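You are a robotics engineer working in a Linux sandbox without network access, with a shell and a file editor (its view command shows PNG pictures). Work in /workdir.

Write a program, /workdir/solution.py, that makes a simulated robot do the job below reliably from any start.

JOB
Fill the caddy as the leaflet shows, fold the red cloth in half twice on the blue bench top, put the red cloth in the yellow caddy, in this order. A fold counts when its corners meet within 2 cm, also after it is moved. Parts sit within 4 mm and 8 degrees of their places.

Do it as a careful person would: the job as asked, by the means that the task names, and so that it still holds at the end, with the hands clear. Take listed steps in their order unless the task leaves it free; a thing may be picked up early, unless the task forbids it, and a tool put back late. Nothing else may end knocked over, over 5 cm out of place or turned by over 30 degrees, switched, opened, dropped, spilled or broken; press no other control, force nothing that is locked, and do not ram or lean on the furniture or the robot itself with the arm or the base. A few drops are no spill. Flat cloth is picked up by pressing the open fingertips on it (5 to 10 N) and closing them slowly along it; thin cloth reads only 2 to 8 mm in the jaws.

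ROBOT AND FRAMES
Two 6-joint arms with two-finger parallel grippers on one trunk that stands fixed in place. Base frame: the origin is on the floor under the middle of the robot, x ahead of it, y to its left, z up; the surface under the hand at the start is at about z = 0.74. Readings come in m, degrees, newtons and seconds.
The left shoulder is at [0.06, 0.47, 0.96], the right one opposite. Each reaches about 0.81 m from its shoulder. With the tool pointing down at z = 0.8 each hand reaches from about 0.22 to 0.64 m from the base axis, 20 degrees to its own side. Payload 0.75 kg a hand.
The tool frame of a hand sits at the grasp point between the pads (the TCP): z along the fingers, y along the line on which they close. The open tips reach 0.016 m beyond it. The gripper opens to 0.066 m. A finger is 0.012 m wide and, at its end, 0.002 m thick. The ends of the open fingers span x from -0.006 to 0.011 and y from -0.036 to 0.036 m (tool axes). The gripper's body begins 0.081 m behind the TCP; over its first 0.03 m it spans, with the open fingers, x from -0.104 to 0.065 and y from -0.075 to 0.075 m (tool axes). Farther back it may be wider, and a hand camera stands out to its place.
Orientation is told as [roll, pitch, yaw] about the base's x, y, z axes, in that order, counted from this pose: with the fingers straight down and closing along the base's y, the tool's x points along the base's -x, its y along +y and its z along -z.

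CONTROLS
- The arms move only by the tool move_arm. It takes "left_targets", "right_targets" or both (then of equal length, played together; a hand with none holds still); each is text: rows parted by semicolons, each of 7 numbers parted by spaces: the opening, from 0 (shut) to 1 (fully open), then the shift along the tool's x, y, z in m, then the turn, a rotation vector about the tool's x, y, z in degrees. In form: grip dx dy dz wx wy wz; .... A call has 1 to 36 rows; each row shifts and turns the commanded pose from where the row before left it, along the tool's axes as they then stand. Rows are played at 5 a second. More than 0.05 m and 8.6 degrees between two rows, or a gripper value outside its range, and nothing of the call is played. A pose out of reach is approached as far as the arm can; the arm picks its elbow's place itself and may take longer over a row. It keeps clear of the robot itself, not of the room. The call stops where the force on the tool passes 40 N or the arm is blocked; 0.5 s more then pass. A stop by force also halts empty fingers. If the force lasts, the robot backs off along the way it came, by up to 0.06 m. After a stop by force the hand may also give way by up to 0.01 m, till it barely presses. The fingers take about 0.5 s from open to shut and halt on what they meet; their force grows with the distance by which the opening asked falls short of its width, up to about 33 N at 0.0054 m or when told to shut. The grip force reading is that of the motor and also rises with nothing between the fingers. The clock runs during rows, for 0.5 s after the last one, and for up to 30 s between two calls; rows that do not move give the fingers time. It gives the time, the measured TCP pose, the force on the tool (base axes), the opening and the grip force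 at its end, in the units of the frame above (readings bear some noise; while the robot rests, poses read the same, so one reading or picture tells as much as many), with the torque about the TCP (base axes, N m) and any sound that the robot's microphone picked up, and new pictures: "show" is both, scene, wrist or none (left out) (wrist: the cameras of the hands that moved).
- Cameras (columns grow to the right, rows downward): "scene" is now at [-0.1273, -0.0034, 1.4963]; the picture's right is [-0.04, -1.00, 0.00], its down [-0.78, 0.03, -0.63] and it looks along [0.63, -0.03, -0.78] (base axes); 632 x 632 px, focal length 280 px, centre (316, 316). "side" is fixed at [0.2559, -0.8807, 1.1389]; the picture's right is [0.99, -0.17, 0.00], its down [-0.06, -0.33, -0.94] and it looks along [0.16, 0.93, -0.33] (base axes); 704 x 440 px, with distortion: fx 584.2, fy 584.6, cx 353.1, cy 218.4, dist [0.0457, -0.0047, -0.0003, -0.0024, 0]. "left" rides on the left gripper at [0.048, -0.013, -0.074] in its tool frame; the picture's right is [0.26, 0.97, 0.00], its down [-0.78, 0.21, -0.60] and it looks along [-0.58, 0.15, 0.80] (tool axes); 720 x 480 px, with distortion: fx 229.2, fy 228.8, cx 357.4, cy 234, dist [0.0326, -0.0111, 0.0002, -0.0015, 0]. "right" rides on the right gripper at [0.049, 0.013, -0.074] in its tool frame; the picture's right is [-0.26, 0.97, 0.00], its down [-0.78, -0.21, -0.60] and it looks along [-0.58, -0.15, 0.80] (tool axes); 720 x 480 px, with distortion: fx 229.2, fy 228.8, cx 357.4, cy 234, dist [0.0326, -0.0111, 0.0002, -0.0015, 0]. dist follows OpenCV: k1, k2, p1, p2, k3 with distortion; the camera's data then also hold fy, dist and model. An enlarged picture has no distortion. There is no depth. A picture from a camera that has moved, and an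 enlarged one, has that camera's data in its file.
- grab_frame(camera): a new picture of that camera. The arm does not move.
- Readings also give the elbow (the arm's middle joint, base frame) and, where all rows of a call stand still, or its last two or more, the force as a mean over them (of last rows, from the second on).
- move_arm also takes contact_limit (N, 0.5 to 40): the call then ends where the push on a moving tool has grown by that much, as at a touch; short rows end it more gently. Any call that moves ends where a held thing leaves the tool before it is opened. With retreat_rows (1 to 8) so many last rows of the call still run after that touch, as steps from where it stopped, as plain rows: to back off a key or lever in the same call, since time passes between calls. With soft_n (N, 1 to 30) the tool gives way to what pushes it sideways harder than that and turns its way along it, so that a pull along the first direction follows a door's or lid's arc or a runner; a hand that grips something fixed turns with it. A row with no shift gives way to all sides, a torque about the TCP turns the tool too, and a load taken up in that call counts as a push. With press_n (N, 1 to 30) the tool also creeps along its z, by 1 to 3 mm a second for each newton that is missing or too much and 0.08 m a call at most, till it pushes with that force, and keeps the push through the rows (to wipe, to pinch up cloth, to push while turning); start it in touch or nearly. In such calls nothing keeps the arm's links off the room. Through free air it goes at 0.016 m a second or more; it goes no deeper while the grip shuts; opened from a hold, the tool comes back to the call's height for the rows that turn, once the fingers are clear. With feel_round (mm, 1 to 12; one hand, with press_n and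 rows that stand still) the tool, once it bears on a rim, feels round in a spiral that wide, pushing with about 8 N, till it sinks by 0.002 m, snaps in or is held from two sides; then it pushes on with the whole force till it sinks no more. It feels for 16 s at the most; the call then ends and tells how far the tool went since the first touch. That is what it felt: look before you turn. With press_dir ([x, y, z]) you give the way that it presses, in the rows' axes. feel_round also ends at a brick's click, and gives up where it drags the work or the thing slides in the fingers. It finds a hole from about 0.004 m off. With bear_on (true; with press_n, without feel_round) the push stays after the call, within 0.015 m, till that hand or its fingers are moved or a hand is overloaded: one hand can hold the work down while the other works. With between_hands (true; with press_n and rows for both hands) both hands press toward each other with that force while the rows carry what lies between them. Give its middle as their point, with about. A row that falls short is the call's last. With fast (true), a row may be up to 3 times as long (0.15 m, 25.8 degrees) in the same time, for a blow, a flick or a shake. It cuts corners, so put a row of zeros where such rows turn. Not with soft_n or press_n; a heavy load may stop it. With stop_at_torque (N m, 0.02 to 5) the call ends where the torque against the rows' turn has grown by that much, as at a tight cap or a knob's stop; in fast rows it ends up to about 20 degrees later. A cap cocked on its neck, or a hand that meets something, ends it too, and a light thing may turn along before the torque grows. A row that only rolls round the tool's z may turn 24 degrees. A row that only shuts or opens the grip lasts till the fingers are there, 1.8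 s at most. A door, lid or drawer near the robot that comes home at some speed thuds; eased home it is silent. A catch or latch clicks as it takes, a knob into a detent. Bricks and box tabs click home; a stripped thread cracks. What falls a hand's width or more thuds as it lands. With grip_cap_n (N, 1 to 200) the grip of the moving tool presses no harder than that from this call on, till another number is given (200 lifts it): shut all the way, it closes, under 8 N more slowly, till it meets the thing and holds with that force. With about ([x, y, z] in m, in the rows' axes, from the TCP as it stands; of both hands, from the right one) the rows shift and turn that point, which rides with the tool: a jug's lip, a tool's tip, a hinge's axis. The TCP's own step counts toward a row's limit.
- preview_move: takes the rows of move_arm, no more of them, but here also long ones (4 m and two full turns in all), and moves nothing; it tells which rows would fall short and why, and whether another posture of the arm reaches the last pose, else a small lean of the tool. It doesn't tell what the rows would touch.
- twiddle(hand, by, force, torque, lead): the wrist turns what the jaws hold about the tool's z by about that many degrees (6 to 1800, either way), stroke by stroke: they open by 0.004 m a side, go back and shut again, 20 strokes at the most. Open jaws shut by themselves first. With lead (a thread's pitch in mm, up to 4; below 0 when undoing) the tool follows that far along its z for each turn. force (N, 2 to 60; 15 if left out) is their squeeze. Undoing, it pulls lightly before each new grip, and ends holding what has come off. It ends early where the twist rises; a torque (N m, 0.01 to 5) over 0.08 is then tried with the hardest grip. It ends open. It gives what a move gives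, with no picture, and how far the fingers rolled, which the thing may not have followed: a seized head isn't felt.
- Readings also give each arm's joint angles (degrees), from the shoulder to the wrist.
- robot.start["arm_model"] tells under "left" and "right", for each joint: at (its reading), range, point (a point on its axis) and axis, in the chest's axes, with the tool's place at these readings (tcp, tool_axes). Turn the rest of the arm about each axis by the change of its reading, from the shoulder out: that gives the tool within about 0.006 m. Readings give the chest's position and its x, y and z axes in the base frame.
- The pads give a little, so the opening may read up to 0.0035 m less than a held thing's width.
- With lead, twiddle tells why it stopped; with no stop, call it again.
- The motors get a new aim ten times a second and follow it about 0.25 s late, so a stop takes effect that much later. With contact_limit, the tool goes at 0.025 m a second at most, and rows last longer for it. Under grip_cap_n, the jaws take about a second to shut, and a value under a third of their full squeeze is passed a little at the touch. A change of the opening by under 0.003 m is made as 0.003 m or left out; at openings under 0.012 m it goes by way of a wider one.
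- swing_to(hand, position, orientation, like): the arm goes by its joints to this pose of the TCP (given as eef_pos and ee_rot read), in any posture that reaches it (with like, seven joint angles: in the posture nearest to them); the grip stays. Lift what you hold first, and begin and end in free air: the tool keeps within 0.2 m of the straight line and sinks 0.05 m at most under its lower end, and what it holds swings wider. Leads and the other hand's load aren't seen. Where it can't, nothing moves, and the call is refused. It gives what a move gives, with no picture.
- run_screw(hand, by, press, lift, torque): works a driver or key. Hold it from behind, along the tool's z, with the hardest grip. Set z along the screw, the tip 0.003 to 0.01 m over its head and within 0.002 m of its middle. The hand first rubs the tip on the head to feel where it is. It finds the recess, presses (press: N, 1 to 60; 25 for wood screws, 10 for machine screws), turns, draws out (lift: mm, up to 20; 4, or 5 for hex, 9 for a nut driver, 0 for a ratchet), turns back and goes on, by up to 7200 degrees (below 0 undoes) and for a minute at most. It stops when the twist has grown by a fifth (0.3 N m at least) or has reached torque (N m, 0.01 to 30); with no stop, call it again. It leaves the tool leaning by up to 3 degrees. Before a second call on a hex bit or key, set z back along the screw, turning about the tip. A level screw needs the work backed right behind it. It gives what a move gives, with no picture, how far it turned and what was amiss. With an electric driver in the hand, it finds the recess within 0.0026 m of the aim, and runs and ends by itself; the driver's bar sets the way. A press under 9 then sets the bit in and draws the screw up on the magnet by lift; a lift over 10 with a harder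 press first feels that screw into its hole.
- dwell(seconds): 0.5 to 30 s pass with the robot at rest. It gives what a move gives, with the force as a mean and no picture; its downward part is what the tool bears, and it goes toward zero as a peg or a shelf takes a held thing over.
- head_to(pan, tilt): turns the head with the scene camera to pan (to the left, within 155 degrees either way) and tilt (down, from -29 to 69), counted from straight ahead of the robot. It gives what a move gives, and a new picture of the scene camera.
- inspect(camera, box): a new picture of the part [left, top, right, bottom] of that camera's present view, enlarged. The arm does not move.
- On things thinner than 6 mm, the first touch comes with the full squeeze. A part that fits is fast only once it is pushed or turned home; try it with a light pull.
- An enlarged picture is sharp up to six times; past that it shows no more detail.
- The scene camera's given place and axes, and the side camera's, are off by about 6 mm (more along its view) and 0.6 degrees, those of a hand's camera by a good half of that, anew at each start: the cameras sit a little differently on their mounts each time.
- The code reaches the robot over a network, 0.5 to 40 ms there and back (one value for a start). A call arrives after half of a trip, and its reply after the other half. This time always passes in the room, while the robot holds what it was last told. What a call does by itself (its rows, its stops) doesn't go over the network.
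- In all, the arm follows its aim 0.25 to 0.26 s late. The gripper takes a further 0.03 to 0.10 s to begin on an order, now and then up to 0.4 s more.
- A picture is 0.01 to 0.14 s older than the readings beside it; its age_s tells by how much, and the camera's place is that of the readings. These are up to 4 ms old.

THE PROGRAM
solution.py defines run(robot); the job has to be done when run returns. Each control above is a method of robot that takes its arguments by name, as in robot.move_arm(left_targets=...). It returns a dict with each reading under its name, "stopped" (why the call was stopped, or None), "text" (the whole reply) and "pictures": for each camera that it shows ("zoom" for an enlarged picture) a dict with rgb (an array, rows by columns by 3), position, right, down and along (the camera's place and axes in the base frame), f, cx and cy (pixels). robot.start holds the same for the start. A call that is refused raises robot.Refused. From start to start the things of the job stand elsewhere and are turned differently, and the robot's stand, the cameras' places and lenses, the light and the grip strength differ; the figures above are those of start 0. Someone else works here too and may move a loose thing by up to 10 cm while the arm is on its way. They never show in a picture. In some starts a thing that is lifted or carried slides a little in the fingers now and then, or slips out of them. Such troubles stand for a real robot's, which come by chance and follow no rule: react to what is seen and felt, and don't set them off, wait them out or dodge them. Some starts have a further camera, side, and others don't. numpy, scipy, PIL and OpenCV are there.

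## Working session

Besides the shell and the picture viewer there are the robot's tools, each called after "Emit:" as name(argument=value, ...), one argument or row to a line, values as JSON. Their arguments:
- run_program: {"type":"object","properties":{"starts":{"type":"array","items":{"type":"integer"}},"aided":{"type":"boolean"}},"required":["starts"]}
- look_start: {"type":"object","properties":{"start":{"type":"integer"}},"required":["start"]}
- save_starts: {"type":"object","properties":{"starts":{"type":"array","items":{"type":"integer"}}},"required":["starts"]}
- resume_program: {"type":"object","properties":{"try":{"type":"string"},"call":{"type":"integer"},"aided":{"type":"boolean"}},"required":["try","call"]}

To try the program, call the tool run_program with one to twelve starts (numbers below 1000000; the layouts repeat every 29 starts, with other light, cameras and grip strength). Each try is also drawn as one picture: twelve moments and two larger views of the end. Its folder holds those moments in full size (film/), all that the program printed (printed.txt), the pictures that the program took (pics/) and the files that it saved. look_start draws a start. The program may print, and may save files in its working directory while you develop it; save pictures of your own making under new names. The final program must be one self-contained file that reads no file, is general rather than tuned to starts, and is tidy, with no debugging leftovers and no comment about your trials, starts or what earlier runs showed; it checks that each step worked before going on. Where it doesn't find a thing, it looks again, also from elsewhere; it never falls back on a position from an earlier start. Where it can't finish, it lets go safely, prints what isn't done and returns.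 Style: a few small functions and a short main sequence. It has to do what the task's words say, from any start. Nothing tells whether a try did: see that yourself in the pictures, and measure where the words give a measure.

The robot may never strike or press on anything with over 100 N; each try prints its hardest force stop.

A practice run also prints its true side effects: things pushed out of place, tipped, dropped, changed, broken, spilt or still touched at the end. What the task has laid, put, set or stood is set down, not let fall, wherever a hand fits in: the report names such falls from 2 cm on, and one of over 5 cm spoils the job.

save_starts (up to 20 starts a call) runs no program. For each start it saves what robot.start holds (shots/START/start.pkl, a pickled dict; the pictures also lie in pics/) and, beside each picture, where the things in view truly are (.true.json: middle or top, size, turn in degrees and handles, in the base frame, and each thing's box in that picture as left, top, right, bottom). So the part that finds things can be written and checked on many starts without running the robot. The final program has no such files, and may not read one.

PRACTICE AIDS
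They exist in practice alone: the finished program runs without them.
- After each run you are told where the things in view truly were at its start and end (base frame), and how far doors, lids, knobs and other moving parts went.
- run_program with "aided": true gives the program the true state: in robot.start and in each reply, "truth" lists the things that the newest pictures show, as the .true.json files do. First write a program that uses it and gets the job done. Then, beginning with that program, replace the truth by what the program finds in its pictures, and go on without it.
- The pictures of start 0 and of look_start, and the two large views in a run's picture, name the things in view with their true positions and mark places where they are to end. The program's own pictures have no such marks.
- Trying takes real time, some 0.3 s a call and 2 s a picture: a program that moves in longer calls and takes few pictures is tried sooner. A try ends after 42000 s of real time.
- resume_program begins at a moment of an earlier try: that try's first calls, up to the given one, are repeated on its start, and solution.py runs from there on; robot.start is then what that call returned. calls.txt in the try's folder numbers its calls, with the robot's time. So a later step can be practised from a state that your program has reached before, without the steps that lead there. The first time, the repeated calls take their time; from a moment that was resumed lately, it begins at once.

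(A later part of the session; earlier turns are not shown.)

View /workdir/v/a.png

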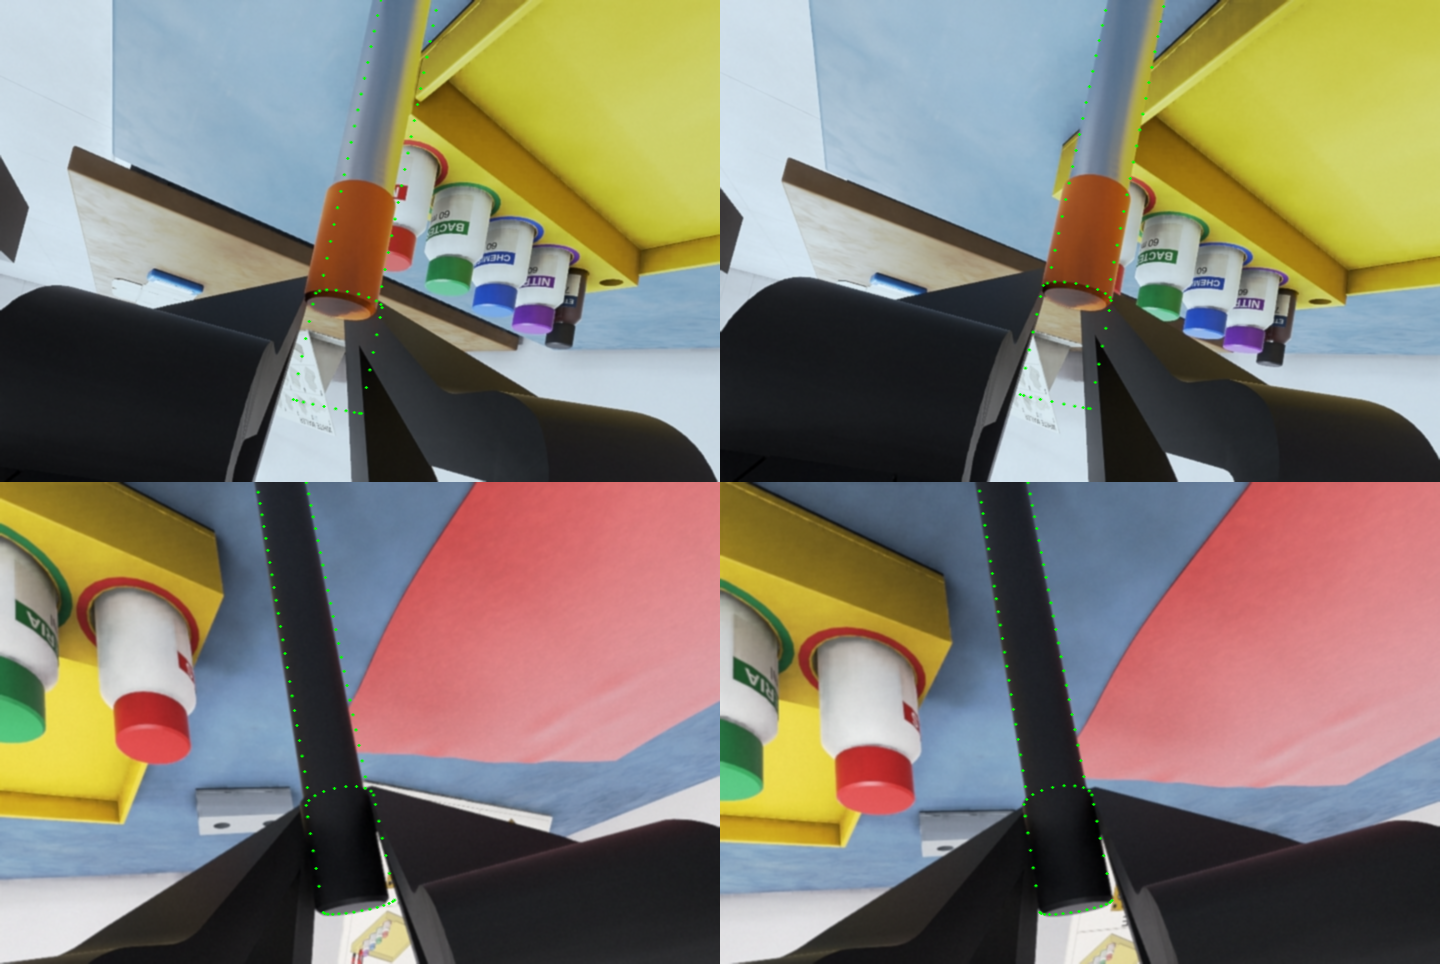

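```bash
cd /workdir && wc -l src/*.py && cat src/a_base.py src/b_view.py
```

```text
   96 src/a_base.py
  122 src/b_item.py
  185 src/b_view.py
  321 src/c_arm.py
  286 src/d_fill.py
   24 src/e1.py
   11 src/e10.py
    6 src/e11.py
   12 src/e12.py
   23 src/e2.py
   29 src/e3.py
   22 src/e4.py
   41 src/e5.py
   40 src/e6.py
   16 src/e7.py
   20 src/e8.py
   32 src/e9.py
   73 src/vis0.py
   45 src/x_cloth.py
   47 src/x_dev.py
   63 src/xlib.py
 1514 total
"""Fill the sampling caddy, fold the cloth twice and lay it in the caddy.

Poses are 4 x 4 matrices in the base frame; lengths are in metres.
"""
import collections
import contextlib
import itertools

import cv2
import numpy as np
from scipy.spatial.transform import Rotation

inv, norm, rad = np.linalg.inv, np.linalg.norm, np.radians
UP = np.array([0.0, 0.0, 1.0])
DOWN = np.diag([-1.0, 1.0, -1.0])   # the tool's axes with the fingers straight down
BENCH = 0.74
RIM = 0.034                         # height of the caddy's block of holes
WALL = 0.0255                       # height of the caddy's walls
FLOOR = 0.005                       # height of the caddy's floor
HOLES = {                           # x, y and radius in the caddy's frame, as the leaflet shows
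    "red": (0.1, -0.099, 0.0185), "green": (0.1, -0.052, 0.0185),
    "blue": (0.1, -0.005, 0.0185), "purple": (0.1, 0.042, 0.0185),
    "spirit": (0.1, 0.079, 0.0134), "thermometer": (0.0825, 0.109, 0.0077),
    "marker": (0.1175, 0.109, 0.0077)}


class Trouble(Exception):
    """A step did not work."""


# ---------------------------------------------------------------- geometry

def turn(vector):
    return Rotation.from_rotvec(vector).as_matrix()


def frame(axes=np.eye(3), origin=(0, 0, 0)):
    pose = np.eye(4)
    pose[:3, :3], pose[:3, 3] = axes, origin
    return pose


def nudge(step):
    """The pose of a shift and a rotation vector."""
    return frame(turn(step[3:6]), step[:3])


def twist(pose):
    return np.r_[pose[:3, 3], Rotation.from_matrix(pose[:3, :3]).as_rotvec()]


def apply(pose, points):
    return np.asarray(points) @ pose[:3, :3].T + pose[:3, 3]


def apply_each(poses, edges):
    return np.einsum("kij,snj->skni", poses[:, :3, :3], edges) + poses[:, None, :3, 3]


def shifted(pose, by):
    return frame(pose[:3, :3], pose[:3, 3] + by)


def gap(start, goal):
    """Shift and rotation vector from one pose to another, in base axes."""
    return np.r_[(goal - start)[:3, 3], twist(goal @ inv(start))[3:]]


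def blend(start, goal, share):
    step = gap(start, goal) * share
    return frame(turn(step[3:]) @ start[:3, :3], start[:3, 3] + step[:3])


def unit(vector):
    return vector / (norm(vector, axis=-1, keepdims=True) + 1e-12)


def heading(vector):
    return np.arctan2(vector[1], vector[0])


def along(angle):
    return np.array([np.cos(angle), np.sin(angle), 0.0])


def tool_pose(point, yaw, tilt=0.0):
    """The fingers lean from straight down toward `yaw` and close level, across it."""
    return frame(turn(UP * yaw) @ turn([0, -tilt, 0]) @ DOWN, point)


def slopes(function, at):
    """The value of a function and its Jacobian."""
    value = function(at)
    return value, np.stack([(function(at + 1e-5 * e) - value) / 1e-5 for e in np.eye(len(at))], 1)


# ---------------------------------------------------------------- pictures

class View:
    """A picture with its camera's pose and lens."""

    def __init__(self, picture):
        axes = np.c_[picture["right"], picture["down"], picture["along"]]
        self.rgb = cv2.GaussianBlur(picture["rgb"].astype(np.float32), (0, 0), 0.8)
        self.told = frame(Rotation.from_matrix(axes).as_matrix(), picture["position"])
        self.pose = self.told
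        self.focal = np.array([picture["f"], picture.get("fy", picture["f"])])
        self.centre = np.array([picture["cx"], picture["cy"]]) - 0.5
        self.dist = np.array(picture.get("dist", np.zeros(5)), float)

    def pixel(self, points, pose=None):
        """Where points of the base frame show; those behind the camera fall outside."""
        local = apply(inv(self.pose if pose is None else pose), points)
        x, y = (np.clip(local[..., i] / np.maximum(local[..., 2], 1e-4), -2.2, 2.2) for i in (0, 1))
        k1, k2, p1, p2, k3 = self.dist
        r = np.minimum(x * x + y * y, 4)
        return self.centre + self.focal * np.stack(
            [x * k + 2 * p1 * x * y + p2 * (r + 2 * x * x), y * k + p1 * (r + 2 * y * y) + 2 * p2 * x * y], -1)

    def on_plane(self, pixels, height):
        """The points at a given height that show at pixels of an undistorted picture."""
        flat = (pixels - self.centre) / self.focal
        rays = np.insert(flat, 2, 1, axis=-1) @ self.pose[:3, :3].T
        return self.pose[:3, 3] + rays * (height - self.pose[2, 3]) / rays[..., 2:]

    def outline(self, mask, height):
        """The outline of the mask's largest patch, taken to lie at a given height."""
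        mask = cv2.morphologyEx(mask.astype(np.uint8), cv2.MORPH_CLOSE, np.ones((3, 3)))
        patches = cv2.findContours(mask, cv2.RETR_EXTERNAL, cv2.CHAIN_APPROX_NONE)[0]
        if not patches:
            raise Trouble("nothing of that colour is in view")
        return self.on_plane(max(patches, key=cv2.contourArea)[:, 0], height)

    def box(self, points):
        """The part of the picture that holds the points."""
        pixels, size = self.pixel(points), np.array(self.rgb.shape[1::-1])
        low, high = np.clip(pixels.min(0), 0, size), np.clip(pixels.max(0), 0, size)
        half = size / 2 * np.clip(((high - low) / size).max(), 1 / 6, 1)
        middle = np.clip((low + high) / 2, half, size - half)
        return [int(round(v)) for v in np.r_[middle - half, middle + half]]


def sample(image, pixels):
    pixels = pixels.astype(np.float32)
    return cv2.remap(image, pixels[..., 0], pixels[..., 1], cv2.INTER_LINEAR, borderValue=(np.nan,) * 4)


def yellowness(rgb):
    """From 0.2 to 0.6 on the caddy, about 0 on wood and white, below 0 on the bench."""
    red, green, blue = np.moveaxis(rgb, -1, 0)
    return (green - blue - np.abs(red - green)) / (rgb.max(-1) + 10)


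def middles(ends):
    """Middle and outward normal of short edges given by the pixels of their two ends."""
    return ends.mean(0), unit((ends[1] - ends[0])[..., ::-1] * [-1, 1])


def fit_edges(project, strength, spread, reaches):
    """Fit a model's edges to a picture.

    project(x) gives the edges' ends in pixels, strength(pixels) the step across them along
    rows of pixels; spread is the prior's deviation of x. Gives x, its information matrix and
    which edges were met.
    """
    x, prior = np.zeros(len(spread)), np.diag(1 / np.square(spread))
    for reach in reaches:
        middle, normal = middles(project(x))
        steps = np.arange(-reach - 2, reach + 2.1, 0.5)
        step = np.nan_to_num(strength(middle[:, None] + steps[:, None] * normal[:, None]))
        peaks = (step[:, 1:-1] > 1) & (step[:, 1:-1] >= np.maximum(step[:, :-2], step[:, 2:]))
        steps, seen = steps[2:-2], peaks.any(1)
        best = np.argmax(peaks * (step * np.exp(-0.5 * (steps / reach) ** 2))[:, 1:-1], 1) + 1
        before, peak, after = (step[np.arange(len(step)), best + i] for i in (-1, 0, 1))
        fine = 0.25 * np.clip((before - after) / np.minimum(before - 2 * peak + after, -1e-6), -2, 2)
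        found = middle + (steps[best] + fine)[:, None] * normal
        for scale in reach / np.array([3, 3, 5, 5]):
            miss, slope = slopes(lambda y: ((project(y).mean(0) - found) * normal).sum(1), x)
            weight = seen / (2 * scale * (1 + (miss / scale) ** 2)) ** 2
            information = slope.T @ (slope * weight[:, None])
            x = x - np.linalg.solve(information + prior, slope.T @ (weight * miss) + prior @ x)
    return x, information, seen & (np.abs(miss) < reaches[-1] / 3)


# ---------------------------------------------------------------- the caddy

def caddy_edges(eye):
    """Short edges on the caddy's outline and round its holes, seen from a point; all in the caddy's frame.

    The yellow lies to their left. Also tells which of them are rims of plain holes.
    """
    corners = [(-0.13, -0.124), (0.07, -0.124), (0.13, -0.124), (0.13, 0.124), (0.07, 0.124), (-0.13, 0.124)]
    edges = []
    for a, b in itertools.pairwise(np.insert(corners + corners[:1], 2, 0, axis=1)):
        height = 0 if np.cross(eye - a, b - a)[2] > 0 else RIM if min(a[0], b[0]) > 0 else WALL
        shares = np.arange(0.0035, norm(b - a), 0.007)
        edges += [(a + unit(b - a) * share + UP * height, unit(b - a), False) for share in shares]
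    for (x, y, radius), angle in itertools.product(HOLES.values(), rad(np.arange(0, 360, 12))):
        plain = radius < 0.015
        edges.append(([x, y, RIM] + along(angle) * (radius if plain else 0.0227), along(angle - np.pi / 2), plain))
    points, ways, plain = map(np.array, zip(*edges))
    return points + 0.0005 * np.array([-1, 1])[:, None, None] * ways, plain


def best_overlap(view, poses):
    """Of many similar poses of the caddy, the one whose edges lie best on the picture's."""
    edges, plain = caddy_edges(apply(inv(poses[len(poses) // 2]), view.pose[:3, 3]))
    score = cv2.GaussianBlur(np.clip(yellowness(view.rgb), 0, 0.2), (0, 0), 2)
    middle, normal = middles(view.pixel(apply_each(poses, edges[:, ~plain])))
    return poses[np.argmax(np.nansum(sample(score, middle - 3 * normal) - sample(score, middle + 3 * normal), 1))]


def fit_caddy(view, caddy, spread=(0.01, 0.04), reaches=(24, 14, 8, 5, 3, 3)):
    """The camera pose from which the caddy looks as it does, its information, and the edges met."""
    edges, plain = caddy_edges(apply(inv(caddy), view.pose[:3, 3]))
    edges = apply(caddy, edges)

    def strength(pixels):
        rows = sample(view.rgb, pixels)
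        wide = np.pad(rows, ((0, 0), (8, 3), (0, 0)), "edge")
        yellow, red = yellowness(wide), wide[..., 0] + 1
        inner = np.minimum(yellow[:, :-15], yellow[:, 5:-10])
        fall = np.where(plain[:, None], 1 - red[:, 15:] / red[:, 5:-10], inner - yellow[:, 15:])
        return norm(rows[:, :-4] - rows[:, 4:], axis=2) / 12 * np.clip(fall / 0.08 - 1, 0, 1) * (inner > 0.06)

    x, information, met = max((fit_edges(lambda x: view.pixel(edges, view.pose @ nudge(x)), strength, np.repeat(spread, 3),
                                         reaches[first:]) for first in range(len(reaches) - 2)), key=lambda fit: fit[2].sum())
    return view.pose @ nudge(x), information, met


def find_caddy(view):
    """Search a scene picture for the caddy: its pose, and how many of its edges were met."""
    outline = view.outline(yellowness(view.rgb) > 0.17, BENCH + 0.015)
    (x, y), _, angle = cv2.minAreaRect(outline[:, :2].astype(np.float32))
    shifts, fits = np.arange(-0.021, 0.022, 0.003), []
    for quarter in (0, 90, 180, 270):
        caddy = best_overlap(view, np.array([
            frame(turn(UP * rad(angle + quarter + off)), (x + dx, y + dy, BENCH))
            for off in (-3, -1.5, 0, 1.5, 3) for dx in shifts for dy in shifts]))
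        pose, _, met = fit_caddy(view, caddy, (0.02, 0.03), (8, 5, 3, 3))
        fits.append((view.pose @ inv(pose) @ caddy, met.sum()))
    return max(fits, key=lambda fit: fit[1])


def levelled(pose):
    """The same pose, flat on the bench."""
    return frame(turn(UP * heading(pose[:, 0])), (pose[0, 3], pose[1, 3], BENCH))


# ---------------------------------------------------------------- the cloth

def redness(rgb):
    """About 0.6 on the cloth; below 0.2 on the bench, the caddy and wood."""
    red, green, blue = np.moveaxis(rgb, -1, 0)
    return (red - green - np.abs(green - blue)) / (red + 20)


def cloth_outline(view, height=BENCH + 0.002):
    return view.outline(redness(view.rgb) > 0.2, height)


def corners_of(outline):
    """An outline's four corners: near left, near right, far right, far left."""
    angle = rad((cv2.minAreaRect(outline[:, :2].astype(np.float32))[2] + 45) % 90 - 45)
    return np.array([outline[np.argmax(outline @ along(angle + way))] for way in rad([135, 225, 315, 45])])


def fit_outline(view, outline, spread=(0.008, 0.015), reaches=(24, 12, 6, 4)):
    """The camera pose from which the cloth's outline looks as it does, its information, and the edges met."""
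    red, edges = redness(view.rgb), np.stack([outline[:-12:8], outline[12::8]])

    def strength(pixels):
        rows = sample(red, pixels)
        return (rows[:, :-4] - rows[:, 4:]) / 0.1 * (sample(view.rgb.max(2), pixels)[:, 4:] > 70)

    x, information, met = fit_edges(lambda x: view.pixel(edges, view.pose @ nudge(x)),
                                    strength, np.repeat(spread, 3), reaches)
    return view.pose @ nudge(x), information, met
```

```bash
cd /workdir && cat src/b_item.py src/c_arm.py
```

```text
# ---------------------------------------------------------------- the parts

Part = collections.namedtuple("Part", "name cap body height radius shoulder cap_radius cap_foot grip label")
BOTTLE = (0.085, 0.0177, 0.06, 0.0135, 0.07, 0.087, 0.053)
PEN = (0.125, 0.0067, 0.1, 0.0077, 0.1, 0.114, None)
PARTS = [*(Part(colour, colour, "white", *BOTTLE) for colour in ("purple", "blue", "green", "red")),
         Part("spirit", "black", "black", 0.089, 0.0124, 0.062, 0.0095, 0.072, 0.089, 0.038),
         Part("thermometer", "orange", "grey", *PEN), Part("marker", "black", "black", *PEN)]

PALETTE = [                         # how things show, in shade and in gloss
    ("bench", 130, 155, 180), ("bench", 158, 176, 200), ("white", 215, 215, 215), ("grey", 115, 120, 132),
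    ("black", 55, 52, 56), ("black", 85, 84, 90), ("yellow", 200, 175, 50), ("yellow", 235, 225, 150),
    ("yellow", 160, 130, 30), ("orange", 225, 135, 50), ("orange", 230, 160, 95), ("purple", 170, 88, 208),
    ("blue", 70, 125, 215), ("blue", 105, 155, 230), ("green", 80, 187, 117), ("red", 217, 86, 85)]


def colours(view):
    """For each pixel, the name of the nearest colour of the palette; the bench sets the white balance."""
    def tone(rgb):
        return np.log(np.asarray(rgb) + 12) @ [[1.6, 0, 0.15], [-1.6, 1, 0.15], [0, -1, 0.15]]

    ahead = view.on_plane(np.indices(view.rgb.shape[:2])[::-1].transpose(1, 2, 0), BENCH)[..., 0]
    bench = view.rgb[(view.rgb[..., 2] > 1.1 * view.rgb[..., 0] + 5) & (ahead > 0.25) & (ahead < 0.85)]
    gains = PALETTE[0][1:] / np.median(bench, 0) if len(bench) else np.ones(3)
    tones = tone(view.rgb * np.sqrt(gains * gains.mean()))
    return np.array([name for name, *_ in PALETTE])[np.argmin([norm(tones - tone(rgb), axis=2) for _, *rgb in PALETTE], 0)]


def coverage(view, mask, poses, heights, widths):
    """For each pose of a part, the share of points at these heights and sideways offsets that fall on the mask."""
    feet, axes = poses[:, None, :3, 3], poses[:, None, :3, 2]
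    sides = unit(np.cross(axes, feet - view.pose[:3, 3]))
    height, width = np.array(list(itertools.product(heights, widths))).T[..., None]
    return np.nan_to_num(sample(mask.astype(np.float32), view.pixel(feet + axes * height + sides * width))).mean(1)


def likeness(view, masks, part, poses):
    """For each pose, how well the colours on and round the part's cap and body fit, from 0 to 1."""
    def share(which, heights, widths):
        return coverage(view, masks[which], poses, heights, widths)

    cap, body = np.linspace(part.cap_foot, part.height, 4), np.linspace(part.height - 0.08, part.cap_foot - 0.025, 5)
    inside, outside = np.array([-0.7, 0, 0.7]), np.array([-1, 1])
    return (share(0, cap, inside * part.cap_radius) * (0.4 + 0.6 * share(1, body, inside * part.radius))
            * (1 - share(0, cap, outside * (part.cap_radius + 0.004)))
            * (1 - share(0, [part.height + 1.5 * part.cap_radius + 0.004], inside * part.cap_radius) / 2)
            * (1 - share(1, body, outside * (part.radius + 0.004))))


def find_part(view, part):
    """The likeliest poses of a part that stands or lies in a picture, best first."""
    tones = colours(view)
    masks, found = (tones == part.cap, tones == part.body), []
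    pixels = np.argwhere(masks[0][::2, ::2])[:, ::-1] * 2
    for axes in [np.eye(3)] + [turn(UP * yaw) @ turn([0, np.pi / 2, 0]) for yaw in rad(np.arange(0, 360, 10))]:
        reach = axes[:, 2] * (part.cap_foot + part.height) / 2
        feet = view.on_plane(pixels, BENCH + 0.002 + max(reach[2], part.radius)) - reach
        feet = feet[(feet[:, 0] > 0.17) & (feet[:, 0] < 0.8)][:30000]
        if len(feet):
            poses = np.tile(frame(axes), (len(feet), 1, 1))
            poses[:, :3, 3] = feet
            scores = likeness(view, masks, part, poses) * (1 if axes[2, 2] > 0.5 else 0.5)
            for _ in range(3):
                found.append((scores.max(), poses[scores.argmax()]))
                scores = scores * (norm(feet - feet[scores.argmax()], axis=1) > 0.03)
    return [(score, pose) for score, pose in sorted(found, key=lambda fit: -fit[0])[:4] if score > 0.15]


def part_edges(part, eye):
    """Short edges on a part's outline and under its cap, seen from a point; all in the part's frame."""
    facing, edges = heading(eye), []
    for radius, low, high in ((part.radius, 0.001, part.shoulder), (part.cap_radius, part.cap_foot, part.height - 0.001)):
        half = np.arccos(min(radius / norm(eye[:2]), 1))
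        for side, z in itertools.product((-half, half), np.arange(low + 0.002, high - 0.002, 0.002)):
            edges.append([along(facing + side) * radius + UP * (z + end) for end in (0, 0.0005)])
        rims = [(low, eye[2] > 0 or low > 0.001)] + [(high, eye[2] < high)] * (low > 0.001)
        for z, near in rims:
            for angle in np.linspace(-half, half, 20) if near else np.linspace(half, 2 * np.pi - half, 28):
                edges.append([along(facing + angle + end) * radius + UP * z for end in (-0.02, 0.02)])
    return np.transpose(edges, (1, 0, 2))


def contrast(before, after):
    """Over 1 where two colours differ clearly."""
    return norm(before - after, axis=-1) / (0.0125 * (before + after).mean(-1) + 2)


def fit_part(view, part, pose, spread):
    """A part's pose (origin at its foot) fitted to a picture, and the share of its edges that were met.

    The spread bounds the shift of its top and its lean from the given pose.
    """
    edges = part_edges(part, apply(inv(pose), view.pose[:3, 3])) - UP * part.height
    smooth, blurred = (cv2.GaussianBlur(view.rgb, (0, 0), sigma) for sigma in (1, 2.5))
    steps = np.random.default_rng(0).uniform(-1, 1, (3000, 6)) * np.r_[spread, 0]
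    tops = pose @ frame(origin=UP * part.height) @ np.array([nudge(step) for step in steps])
    middle, normal = middles(view.pixel(apply_each(tops, edges[:, ::2])))
    scores = np.nansum(np.minimum(contrast(sample(blurred, middle + 2 * normal), sample(blurred, middle - 2 * normal)), 6), 1)

    def strength(pixels):
        rows = sample(smooth, pixels)
        return np.log2(1 + contrast(rows[:, :-4], rows[:, 4:]))

    fits = []
    for top in tops[np.argsort(-scores)[:6]]:
        x, _, met = fit_edges(lambda x: view.pixel(apply(top @ nudge(np.r_[x, 0]), edges)), strength,
                              np.array(spread) / 2, (10, 6, 4, 3, 3))
        fits.append((top @ nudge(np.r_[x, 0]) @ frame(origin=-UP * part.height), met.mean()))
    return max(fits, key=lambda fit: fit[1])


def label_heading(view, part, foot):
    """The way that a standing bottle's label faces, or None if it is hidden."""
    angles = heading(view.pose[:3, 3] - foot) + rad(np.arange(-70, 71))
    ring = foot + np.array([along(angle) for angle in angles]) * part.radius
    rows = UP * np.linspace(-0.0025, 0.0025, 6)[:, None, None]
    band, plain = (sample(view.rgb.min(2), view.pixel(ring + rows + UP * z)) for z in (part.label, 0.0635))
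    printed = np.nan_to_num(np.abs(band - plain.mean(0)).max(0))
    level = max(0.5 * np.percentile(printed, 92), 30)
    ways = angles[70] + rad(np.arange(-135, 136))
    scores = (np.abs(ways[:, None] - angles) <= rad(65)) @ np.clip(printed / level - 1, -0.5, 0.5)
    return ways[scores > scores.max() - 0.01].mean() if scores.max() > 6 else None
# ---------------------------------------------------------------- the arms

JOINTS = [0, 1, 3, 4, 5, 6]
STRETCH = 0.588                     # the wrist's greatest working distance from the shoulder
STIFFNESS = np.array([43, 150, 130, 10, 37, 10])   # of the joints, N m per radian
TIP = frame(origin=(0.0025, 0, 0.016))              # between the fingertips
WRIST = 0.2                         # from the wrist to the TCP


class Arm:
    """One arm. It learns how the true hand differs from the readings and makes up for friction."""

    def __init__(self, cell, side):
        self.cell, self.side = cell, side
        model, chest = cell.reply["arm_model"][side], np.array(cell.reply["chest position"])
        self.pivots = np.array(model["point"])[JOINTS] + chest
        self.axes = unit(np.array(model["axis"])[JOINTS])
        self.zero = rad(model["at"])[JOINTS]
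        self.limits = rad(model["range"])[JOINTS]
        self.rest = frame(Rotation.from_matrix(np.transpose(model["tool_axes"])).as_matrix(), model["tcp"] + chest)
        self.shoulder = self.pivots[1]
        self.aim = self.read()
        self.mount = inv(self.aim) @ View(cell.reply["pictures"][side]).told
        # Errors: six joint offsets, the camera's mount, and the arm's place in the scene camera's frame.
        self.errors = np.zeros(16)
        self.doubt = np.diag(np.square([0.01, 0.012, 0.02, 0.04, 0.03, 0.04, 0.003, 0.003, 0.004,
                                        0.006, 0.006, 0.006, 0.008, 0.008, 0.002, 0.01]))
        self.leaning = np.zeros(6)  # the way each joint moved last
        self.stopped = False
        self.grip = 1.0
        self.held = None            # the pose of a held part in the tool's frame

    def reading(self, name):
        return self.cell.reply[f"{self.side}_{name}"]

    def read(self):
        axes = Rotation.from_euler("xyz", self.reading("ee_rot"), degrees=True).as_matrix()
        return frame(axes @ DOWN, self.reading("eef_pos"))

    def chain(self, angles):
        """The tool's pose at these joint angles, and its Jacobian."""
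        pose, pivots, axes = np.eye(4), [], []
        for pivot, axis, spin in zip(self.pivots, self.axes, turn(self.axes * (angles - self.zero)[:, None])):
            pivots.append(apply(pose, pivot))
            axes.append(pose[:3, :3] @ axis)
            pose = pose @ frame(spin, pivot - spin @ pivot)
        pose = pose @ self.rest
        return pose, np.c_[np.cross(axes, pose[:3, 3] - pivots), axes].T

    def solve(self, goal, angles):
        """Joint angles near the given ones that reach the goal."""
        for _ in range(40):
            pose, jacobian = self.chain(angles)
            miss = gap(pose, goal)
            if norm(miss) < 2e-5:
                return angles
            step = np.linalg.solve(jacobian.T @ jacobian + 1e-6 * np.eye(6), jacobian.T @ miss)
            angles = angles + step * min(1, 0.3 / norm(step))
        raise Trouble(f"the {self.side} hand can't reach {goal[:3, 3].round(2)}")

    def angles(self):
        return self.solve(self.read(), rad(self.reading("joint angles"))[JOINTS])

    def stand(self, errors):
        return frame(turn(UP * errors[15]), errors[12:15] + self.shoulder) @ frame(origin=-self.shoulder)

    def hand(self, angles=None, errors=None):
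        """The true pose of the tool."""
        errors = self.errors if errors is None else errors
        return self.stand(errors) @ self.chain((self.angles() if angles is None else angles) + errors[:6])[0]

    def eye(self, angles=None, errors=None):
        """The true pose of the hand's camera."""
        return self.hand(angles, errors) @ self.mount @ nudge((self.errors if errors is None else errors)[6:12])

    def motors(self, goal, near):
        """The joint readings at which the tool truly is at the goal."""
        return self.solve(inv(self.stand(self.errors)) @ goal, near + self.errors[:6]) - self.errors[:6]

    def learn(self, mismatch, noise):
        """Update the errors so that a measurement's mismatch shrinks (a Kalman step)."""
        miss, slope = slopes(mismatch, self.errors)
        gain = self.doubt @ slope.T @ inv(slope @ self.doubt @ slope.T + noise)
        self.errors = self.errors - gain @ miss
        self.doubt = self.doubt - gain @ slope @ self.doubt + np.diag([1e-6] * 6 + [0] * 10)

    def learn_eye(self, eye, information):
        angles = self.angles()
        self.learn(lambda errors: twist(inv(eye) @ self.eye(angles, errors)),
                   inv(information + np.eye(6)) + np.diag(np.repeat([0.0008, 0.0025], 3) ** 2))

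    def lag(self, angles, leaning):
        """How far the joints rest from their aims, by weight and by friction."""
        lever = norm(self.chain(angles)[0][:2, 3] - self.shoulder[:2]) - 0.05 * abs(np.sin(angles[[1, 2, 4]].sum()))
        sag = np.array([0, 2.8 * lever, 0.35, 0, 0, 0])
        return rad(sag - leaning * np.array([0.13, 0.15 + 1.8 * lever, 0.55, 0.2, 0.3, 0.25]))

    def bearing(self, point):
        return heading(point - self.shoulder)

    def stretch(self, pose):
        return norm(pose[:3, 3] - WRIST * pose[:3, 2] - self.shoulder)

    def reaches(self, pose):
        return self.stretch(pose) <= STRETCH

    def least_tilt(self, point):
        """The least lean from straight down with which the tool reaches a point (inf: it can't)."""
        return next((tilt for tilt in rad(np.arange(0, 71, 2))
                     if self.reaches(tool_pose(point, self.bearing(point), tilt))), np.inf)

    def raised(self, pose, height):
        """A pose lifted by some height, and drawn toward the shoulder as far as the arm needs."""
        pose = shifted(pose, UP * height)
        while not self.reaches(pose):
            pose = shifted(pose, -0.005 * along(self.bearing(pose[:3, 3])))
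        return pose

    def aims(self, path):
        """The poses to command so that the tool truly follows a path."""
        angles = self.angles()
        bias = 0 if self.stopped else angles - self.solve(self.aim, angles) - self.lag(angles, self.leaning)
        aims = []
        for pose in path:
            ahead = self.motors(pose, angles)
            self.leaning = np.where(np.abs(ahead - angles) > rad(0.04), np.sign(ahead - angles), self.leaning)
            angles = ahead
            aims.append(self.chain(angles - self.lag(angles, self.leaning) - bias)[0])
        return aims

    def move(self, *goals, **options):
        return self.cell.move({self: goals}, **options)

    def settle(self, goal, within=0.002, tries=4):
        for _ in range(tries):
            if norm(gap(self.hand(), goal) * np.repeat([1, 0.1], 3)) < within:
                break
            self.move(goal)

    def jaws(self, *openings, **options):
        """Work the fingers, one row for each opening, while the tool stays."""
        return self.cell.play({self: [(self.aim, opening) for opening in openings]}, **options)

    def press(self, pose, newtons):
        """Bear down on a surface with the fingertips of a pose, learning its height. Gives the aim without the push."""
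        for attempt in range(5):
            self.settle(shifted(pose, UP * 0.012), 0.003)
            self.move(pose, step=0.004)
            light, angles = self.aim, self.angles()
            give = self.chain(angles)[1][2] * newtons / STIFFNESS
            self.cell.play({self: [(self.chain(self.solve(light, angles) - give * share)[0], self.grip)
                                   for share in (0.4, 0.7, 1, 1)]})
            angles, before = self.angles(), self.hand()
            self.learn(lambda errors: ((self.hand(angles, errors) - pose) @ TIP)[2:3, 3], [[0.001 ** 2]])
            if abs(before[2, 3] - pose[2, 3]) < 0.0025:
                return light
            self.cell.play({self: [(light, self.grip)]})
        raise Trouble(f"the {self.side} hand doesn't find the bench")

    def creep(self, point, shift):
        """Shift a point of the tool by a few millimetres, without reversing the shoulder or elbow.
        Gives the shift that is due."""
        angles = self.angles()
        pose, jacobian = self.chain(angles + self.errors[:6])
        lever = jacobian[:3] + np.cross(jacobian[3:].T, pose[:3, :3] @ point).T
        step = np.linalg.solve(jacobian, [0, 0, shift[2], 0, 0, 0])
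        onward = np.where(np.isin(range(6), (1, 2)) & (step * self.leaning < 0), 0, step)
        if abs(lever[2] @ onward) > 0.4 * abs(shift[2]):
            step = onward
        step[[0, 4]] += np.linalg.solve(lever[:2, [0, 4]], (shift - lever @ step)[:2])
        before, self.leaning = self.leaning, np.where(np.abs(step) > rad(0.03), np.sign(step), self.leaning)
        slack = 0.8 * (self.lag(angles, before) - self.lag(angles, self.leaning))
        self.cell.play({self: [(self.chain(self.solve(self.aim, angles) + step + slack)[0], self.grip)]})
        return lever @ step

    def posture(self, goal):
        """The joint readings for a pose, with the elbow up and all joints within their ranges."""
        side = 1 if self.side == "left" else -1
        bearing = self.bearing(goal[:3, 3])
        spin = (bearing - heading(goal[:3, 1]) + 1.5 * np.pi) % (2 * np.pi) - np.pi
        angles = self.motors(goal, np.array([-side * bearing, 0.4, 1.3, 0, 1.2, -side * spin]))
        if np.any(np.abs(angles - self.limits.mean(1)) > np.diff(self.limits)[:, 0] / 2 - rad(4)):
            raise Trouble(f"the {self.side} arm has no posture for {goal[:3, 3].round(2)}")
        return angles

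    def swing(self, goal):
        """Go through free air to a pose, by the joints; this also tells the arm's aim anew."""
        angles = self.posture(goal)
        self.leaning = np.sign(angles - self.angles())
        aim = self.chain(angles - self.lag(angles, self.leaning))[0]
        euler = Rotation.from_matrix(aim[:3, :3] @ DOWN).as_euler("xyz", degrees=True)
        self.cell.call("swing_to", hand=self.side, position=aim[:3, 3].tolist(), orientation=euler.tolist(),
                       like=np.insert(np.degrees(angles), 2, 0).tolist())
        self.aim, self.stopped = aim, False

    def carry(self, goal):
        """Go gently to a pose by the joints, never below the lower end."""
        start, end = self.angles(), self.posture(goal)
        count = int(np.abs(end - start).max() / rad(5)) + 2
        path = [self.hand(angles) for angles in np.linspace(start, end, count)]
        low = min(path[0][2, 3], goal[2, 3])
        self.move(*(shifted(pose, UP * max(0, low - pose[2, 3])) for pose in path[1:]))

    def park(self):
        side = 1 if self.side == "left" else -1
        aside = tool_pose((0.27, 0.62 * side, 1.08), rad(35 * side))
        if norm(gap(self.hand(), aside)[:3]) > 0.05:
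            self.swing(aside)

    def look(self, points=None):
        """A picture of the hand's camera, enlarged on the points if any are given."""
        view = self.cell.picture(self.side, self.eye(), points)
        view.pose = self.eye()
        return view

    def sight(self, points=None):
        """Measure the camera's pose on the caddy and learn from it."""
        view, caddy = self.look(points), self.cell.caddy
        if self.doubt[3:6, 3:6].trace() > 1e-3:
            spins = turn(rad(list(itertools.product(range(-8, 9), range(-8, 9), range(-6, 7, 2)))))
            seen = best_overlap(view, np.array([view.pose @ frame(s) @ inv(view.pose) @ caddy for s in spins]))
            view.pose = caddy @ inv(seen) @ view.pose
        view.pose, information, met = fit_caddy(view, caddy)
        print('calib',self.side,met.sum()) #DEV
        if met.sum() < 80:
            return None
        self.learn_eye(view.pose, information)
        return view


class Cell:
    """The robot and what it knows of the bench."""

    def __init__(self, robot):
        self.robot, self.reply = robot, robot.start
        self.lenses = {name: View(picture) for name, picture in robot.start["pictures"].items()}
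        self.left, self.right = self.arms = [Arm(self, side) for side in ("left", "right")]
        self.scene_error = np.eye(4)
        self.caddy = None

    def call(self, control, **arguments):
        reply = getattr(self.robot, control)(**arguments)
        if "left_eef_pos" in reply:
            self.reply = reply
        return reply

    def picture(self, camera, pose, points):
        if points is None:
            return View(self.call("grab_frame", camera=camera)["pictures"][camera])
        self.lenses[camera].pose = pose
        return View(self.call("inspect", camera=camera, box=self.lenses[camera].box(points))["pictures"]["zoom"])

    def scene(self, points=None):
        """A picture of the scene camera, enlarged on the points if any are given."""
        view = self.picture("scene", self.scene_error @ self.lenses["scene"].told, points)
        view.pose = self.scene_error @ view.told
        return view

    def play(self, rows, **options):
        """Command each arm's list of (pose, opening)."""
        aims, texts = {arm: arm.aim for arm in rows}, {arm: [] for arm in rows}
        for row in zip(*rows.values()):
            steps = [gap(aims[arm], pose) for arm, (pose, _) in zip(rows, row)]
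            parts = 1 + int(max(max(norm(step[:3]) / 0.049, norm(step[3:]) / rad(8.4)) for step in steps))
            for arm, (pose, opening) in zip(rows, row):
                poses = [blend(aims[arm], pose, i / parts) for i in range(parts + 1)]
                for a, b in itertools.pairwise(poses):
                    step = twist(inv(a) @ b) * np.repeat([1, 180 / np.pi], 3)
                    texts[arm].append((" ".join(f"{v:.5f}" for v in [opening, *step]), b, opening))
                aims[arm] = pose
        for first in range(0, len(texts[arm]), 36):
            batch = {arm: text[first:first + 36] for arm, text in texts.items()}
            reply = self.call("move_arm", **options,
                              **{f"{arm.side}_targets": ";".join(r[0] for r in text) for arm, text in batch.items()})
            for arm, text in batch.items():
                _, aim, arm.grip = text[-1]
                arm.stopped = bool(reply["stopped"])
                arm.aim = arm.read() if arm.stopped else aim
            if reply["stopped"]:
                raise Trouble(reply["stopped"])

    def move(self, goals, step=0.035, **options):
        """Take arms together along straight lines through their lists of true poses."""
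        paths, starts = {arm: [] for arm in goals}, [arm.hand() for arm in goals]
        for ends in zip(*goals.values()):
            steps = [gap(a, b) for a, b in zip(starts, ends)]
            parts = 1 + int(max(max(norm(s[:3]) / step, norm(s[3:]) / rad(7)) for s in steps))
            for arm, a, b in zip(goals, starts, ends):
                paths[arm] += [blend(a, b, (i + 1) / parts) for i in range(parts)]
            starts = ends
        return self.play({arm: [(aim, arm.grip) for aim in arm.aims(path)] for arm, path in paths.items()}, **options)


def caddy_corners(caddy, margin=0.0):
    return apply(caddy, list(itertools.product((-0.13 - margin, 0.13 + margin), (-0.124 - margin, 0.124 + margin), (0, RIM))))


def survey(cell):
    """Find the caddy, and level the scene camera on it."""
    for arm in cell.arms:
        arm.park()
    cell.lenses["scene"] = wide = View(cell.call("head_to", pan=0, tilt=50)["pictures"]["scene"])
    seen, met = find_caddy(cell.scene(caddy_corners(find_caddy(wide)[0], 0.04)))
    cell.caddy = levelled(seen)
    cell.scene_error = cell.caddy @ inv(seen) @ cell.scene_error


def calibrate(arm):
    """Look at the caddy from several postures to learn the arm's errors."""
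    middle = arm.cell.caddy[:3, 3]
    bearing = arm.bearing(middle)
    distance = norm((middle - arm.shoulder)[:2])
    for height, back, swerve, spin in ((0.28, 0.1, 0, 0), (0.2, 0.06, 0.12, -50), (0.2, 0.06, -0.12, 50), (0.24, 0.2, 0, 0)):
        point = arm.shoulder + along(bearing + swerve) * min(distance - back, 0.6 - back)
        point[2] = BENCH + height
        tilt = np.clip(np.arctan2(norm((middle - point)[:2]), height) - rad(30), 0, rad(30))
        pose = tool_pose(point, heading(middle - point), tilt) @ frame(turn(UP * rad(spin)))
        arm.swing(pose)
        arm.sight(caddy_corners(arm.cell.caddy, 0.04) if arm.doubt[3:6, 3:6].trace() < 1e-3 else None)
```

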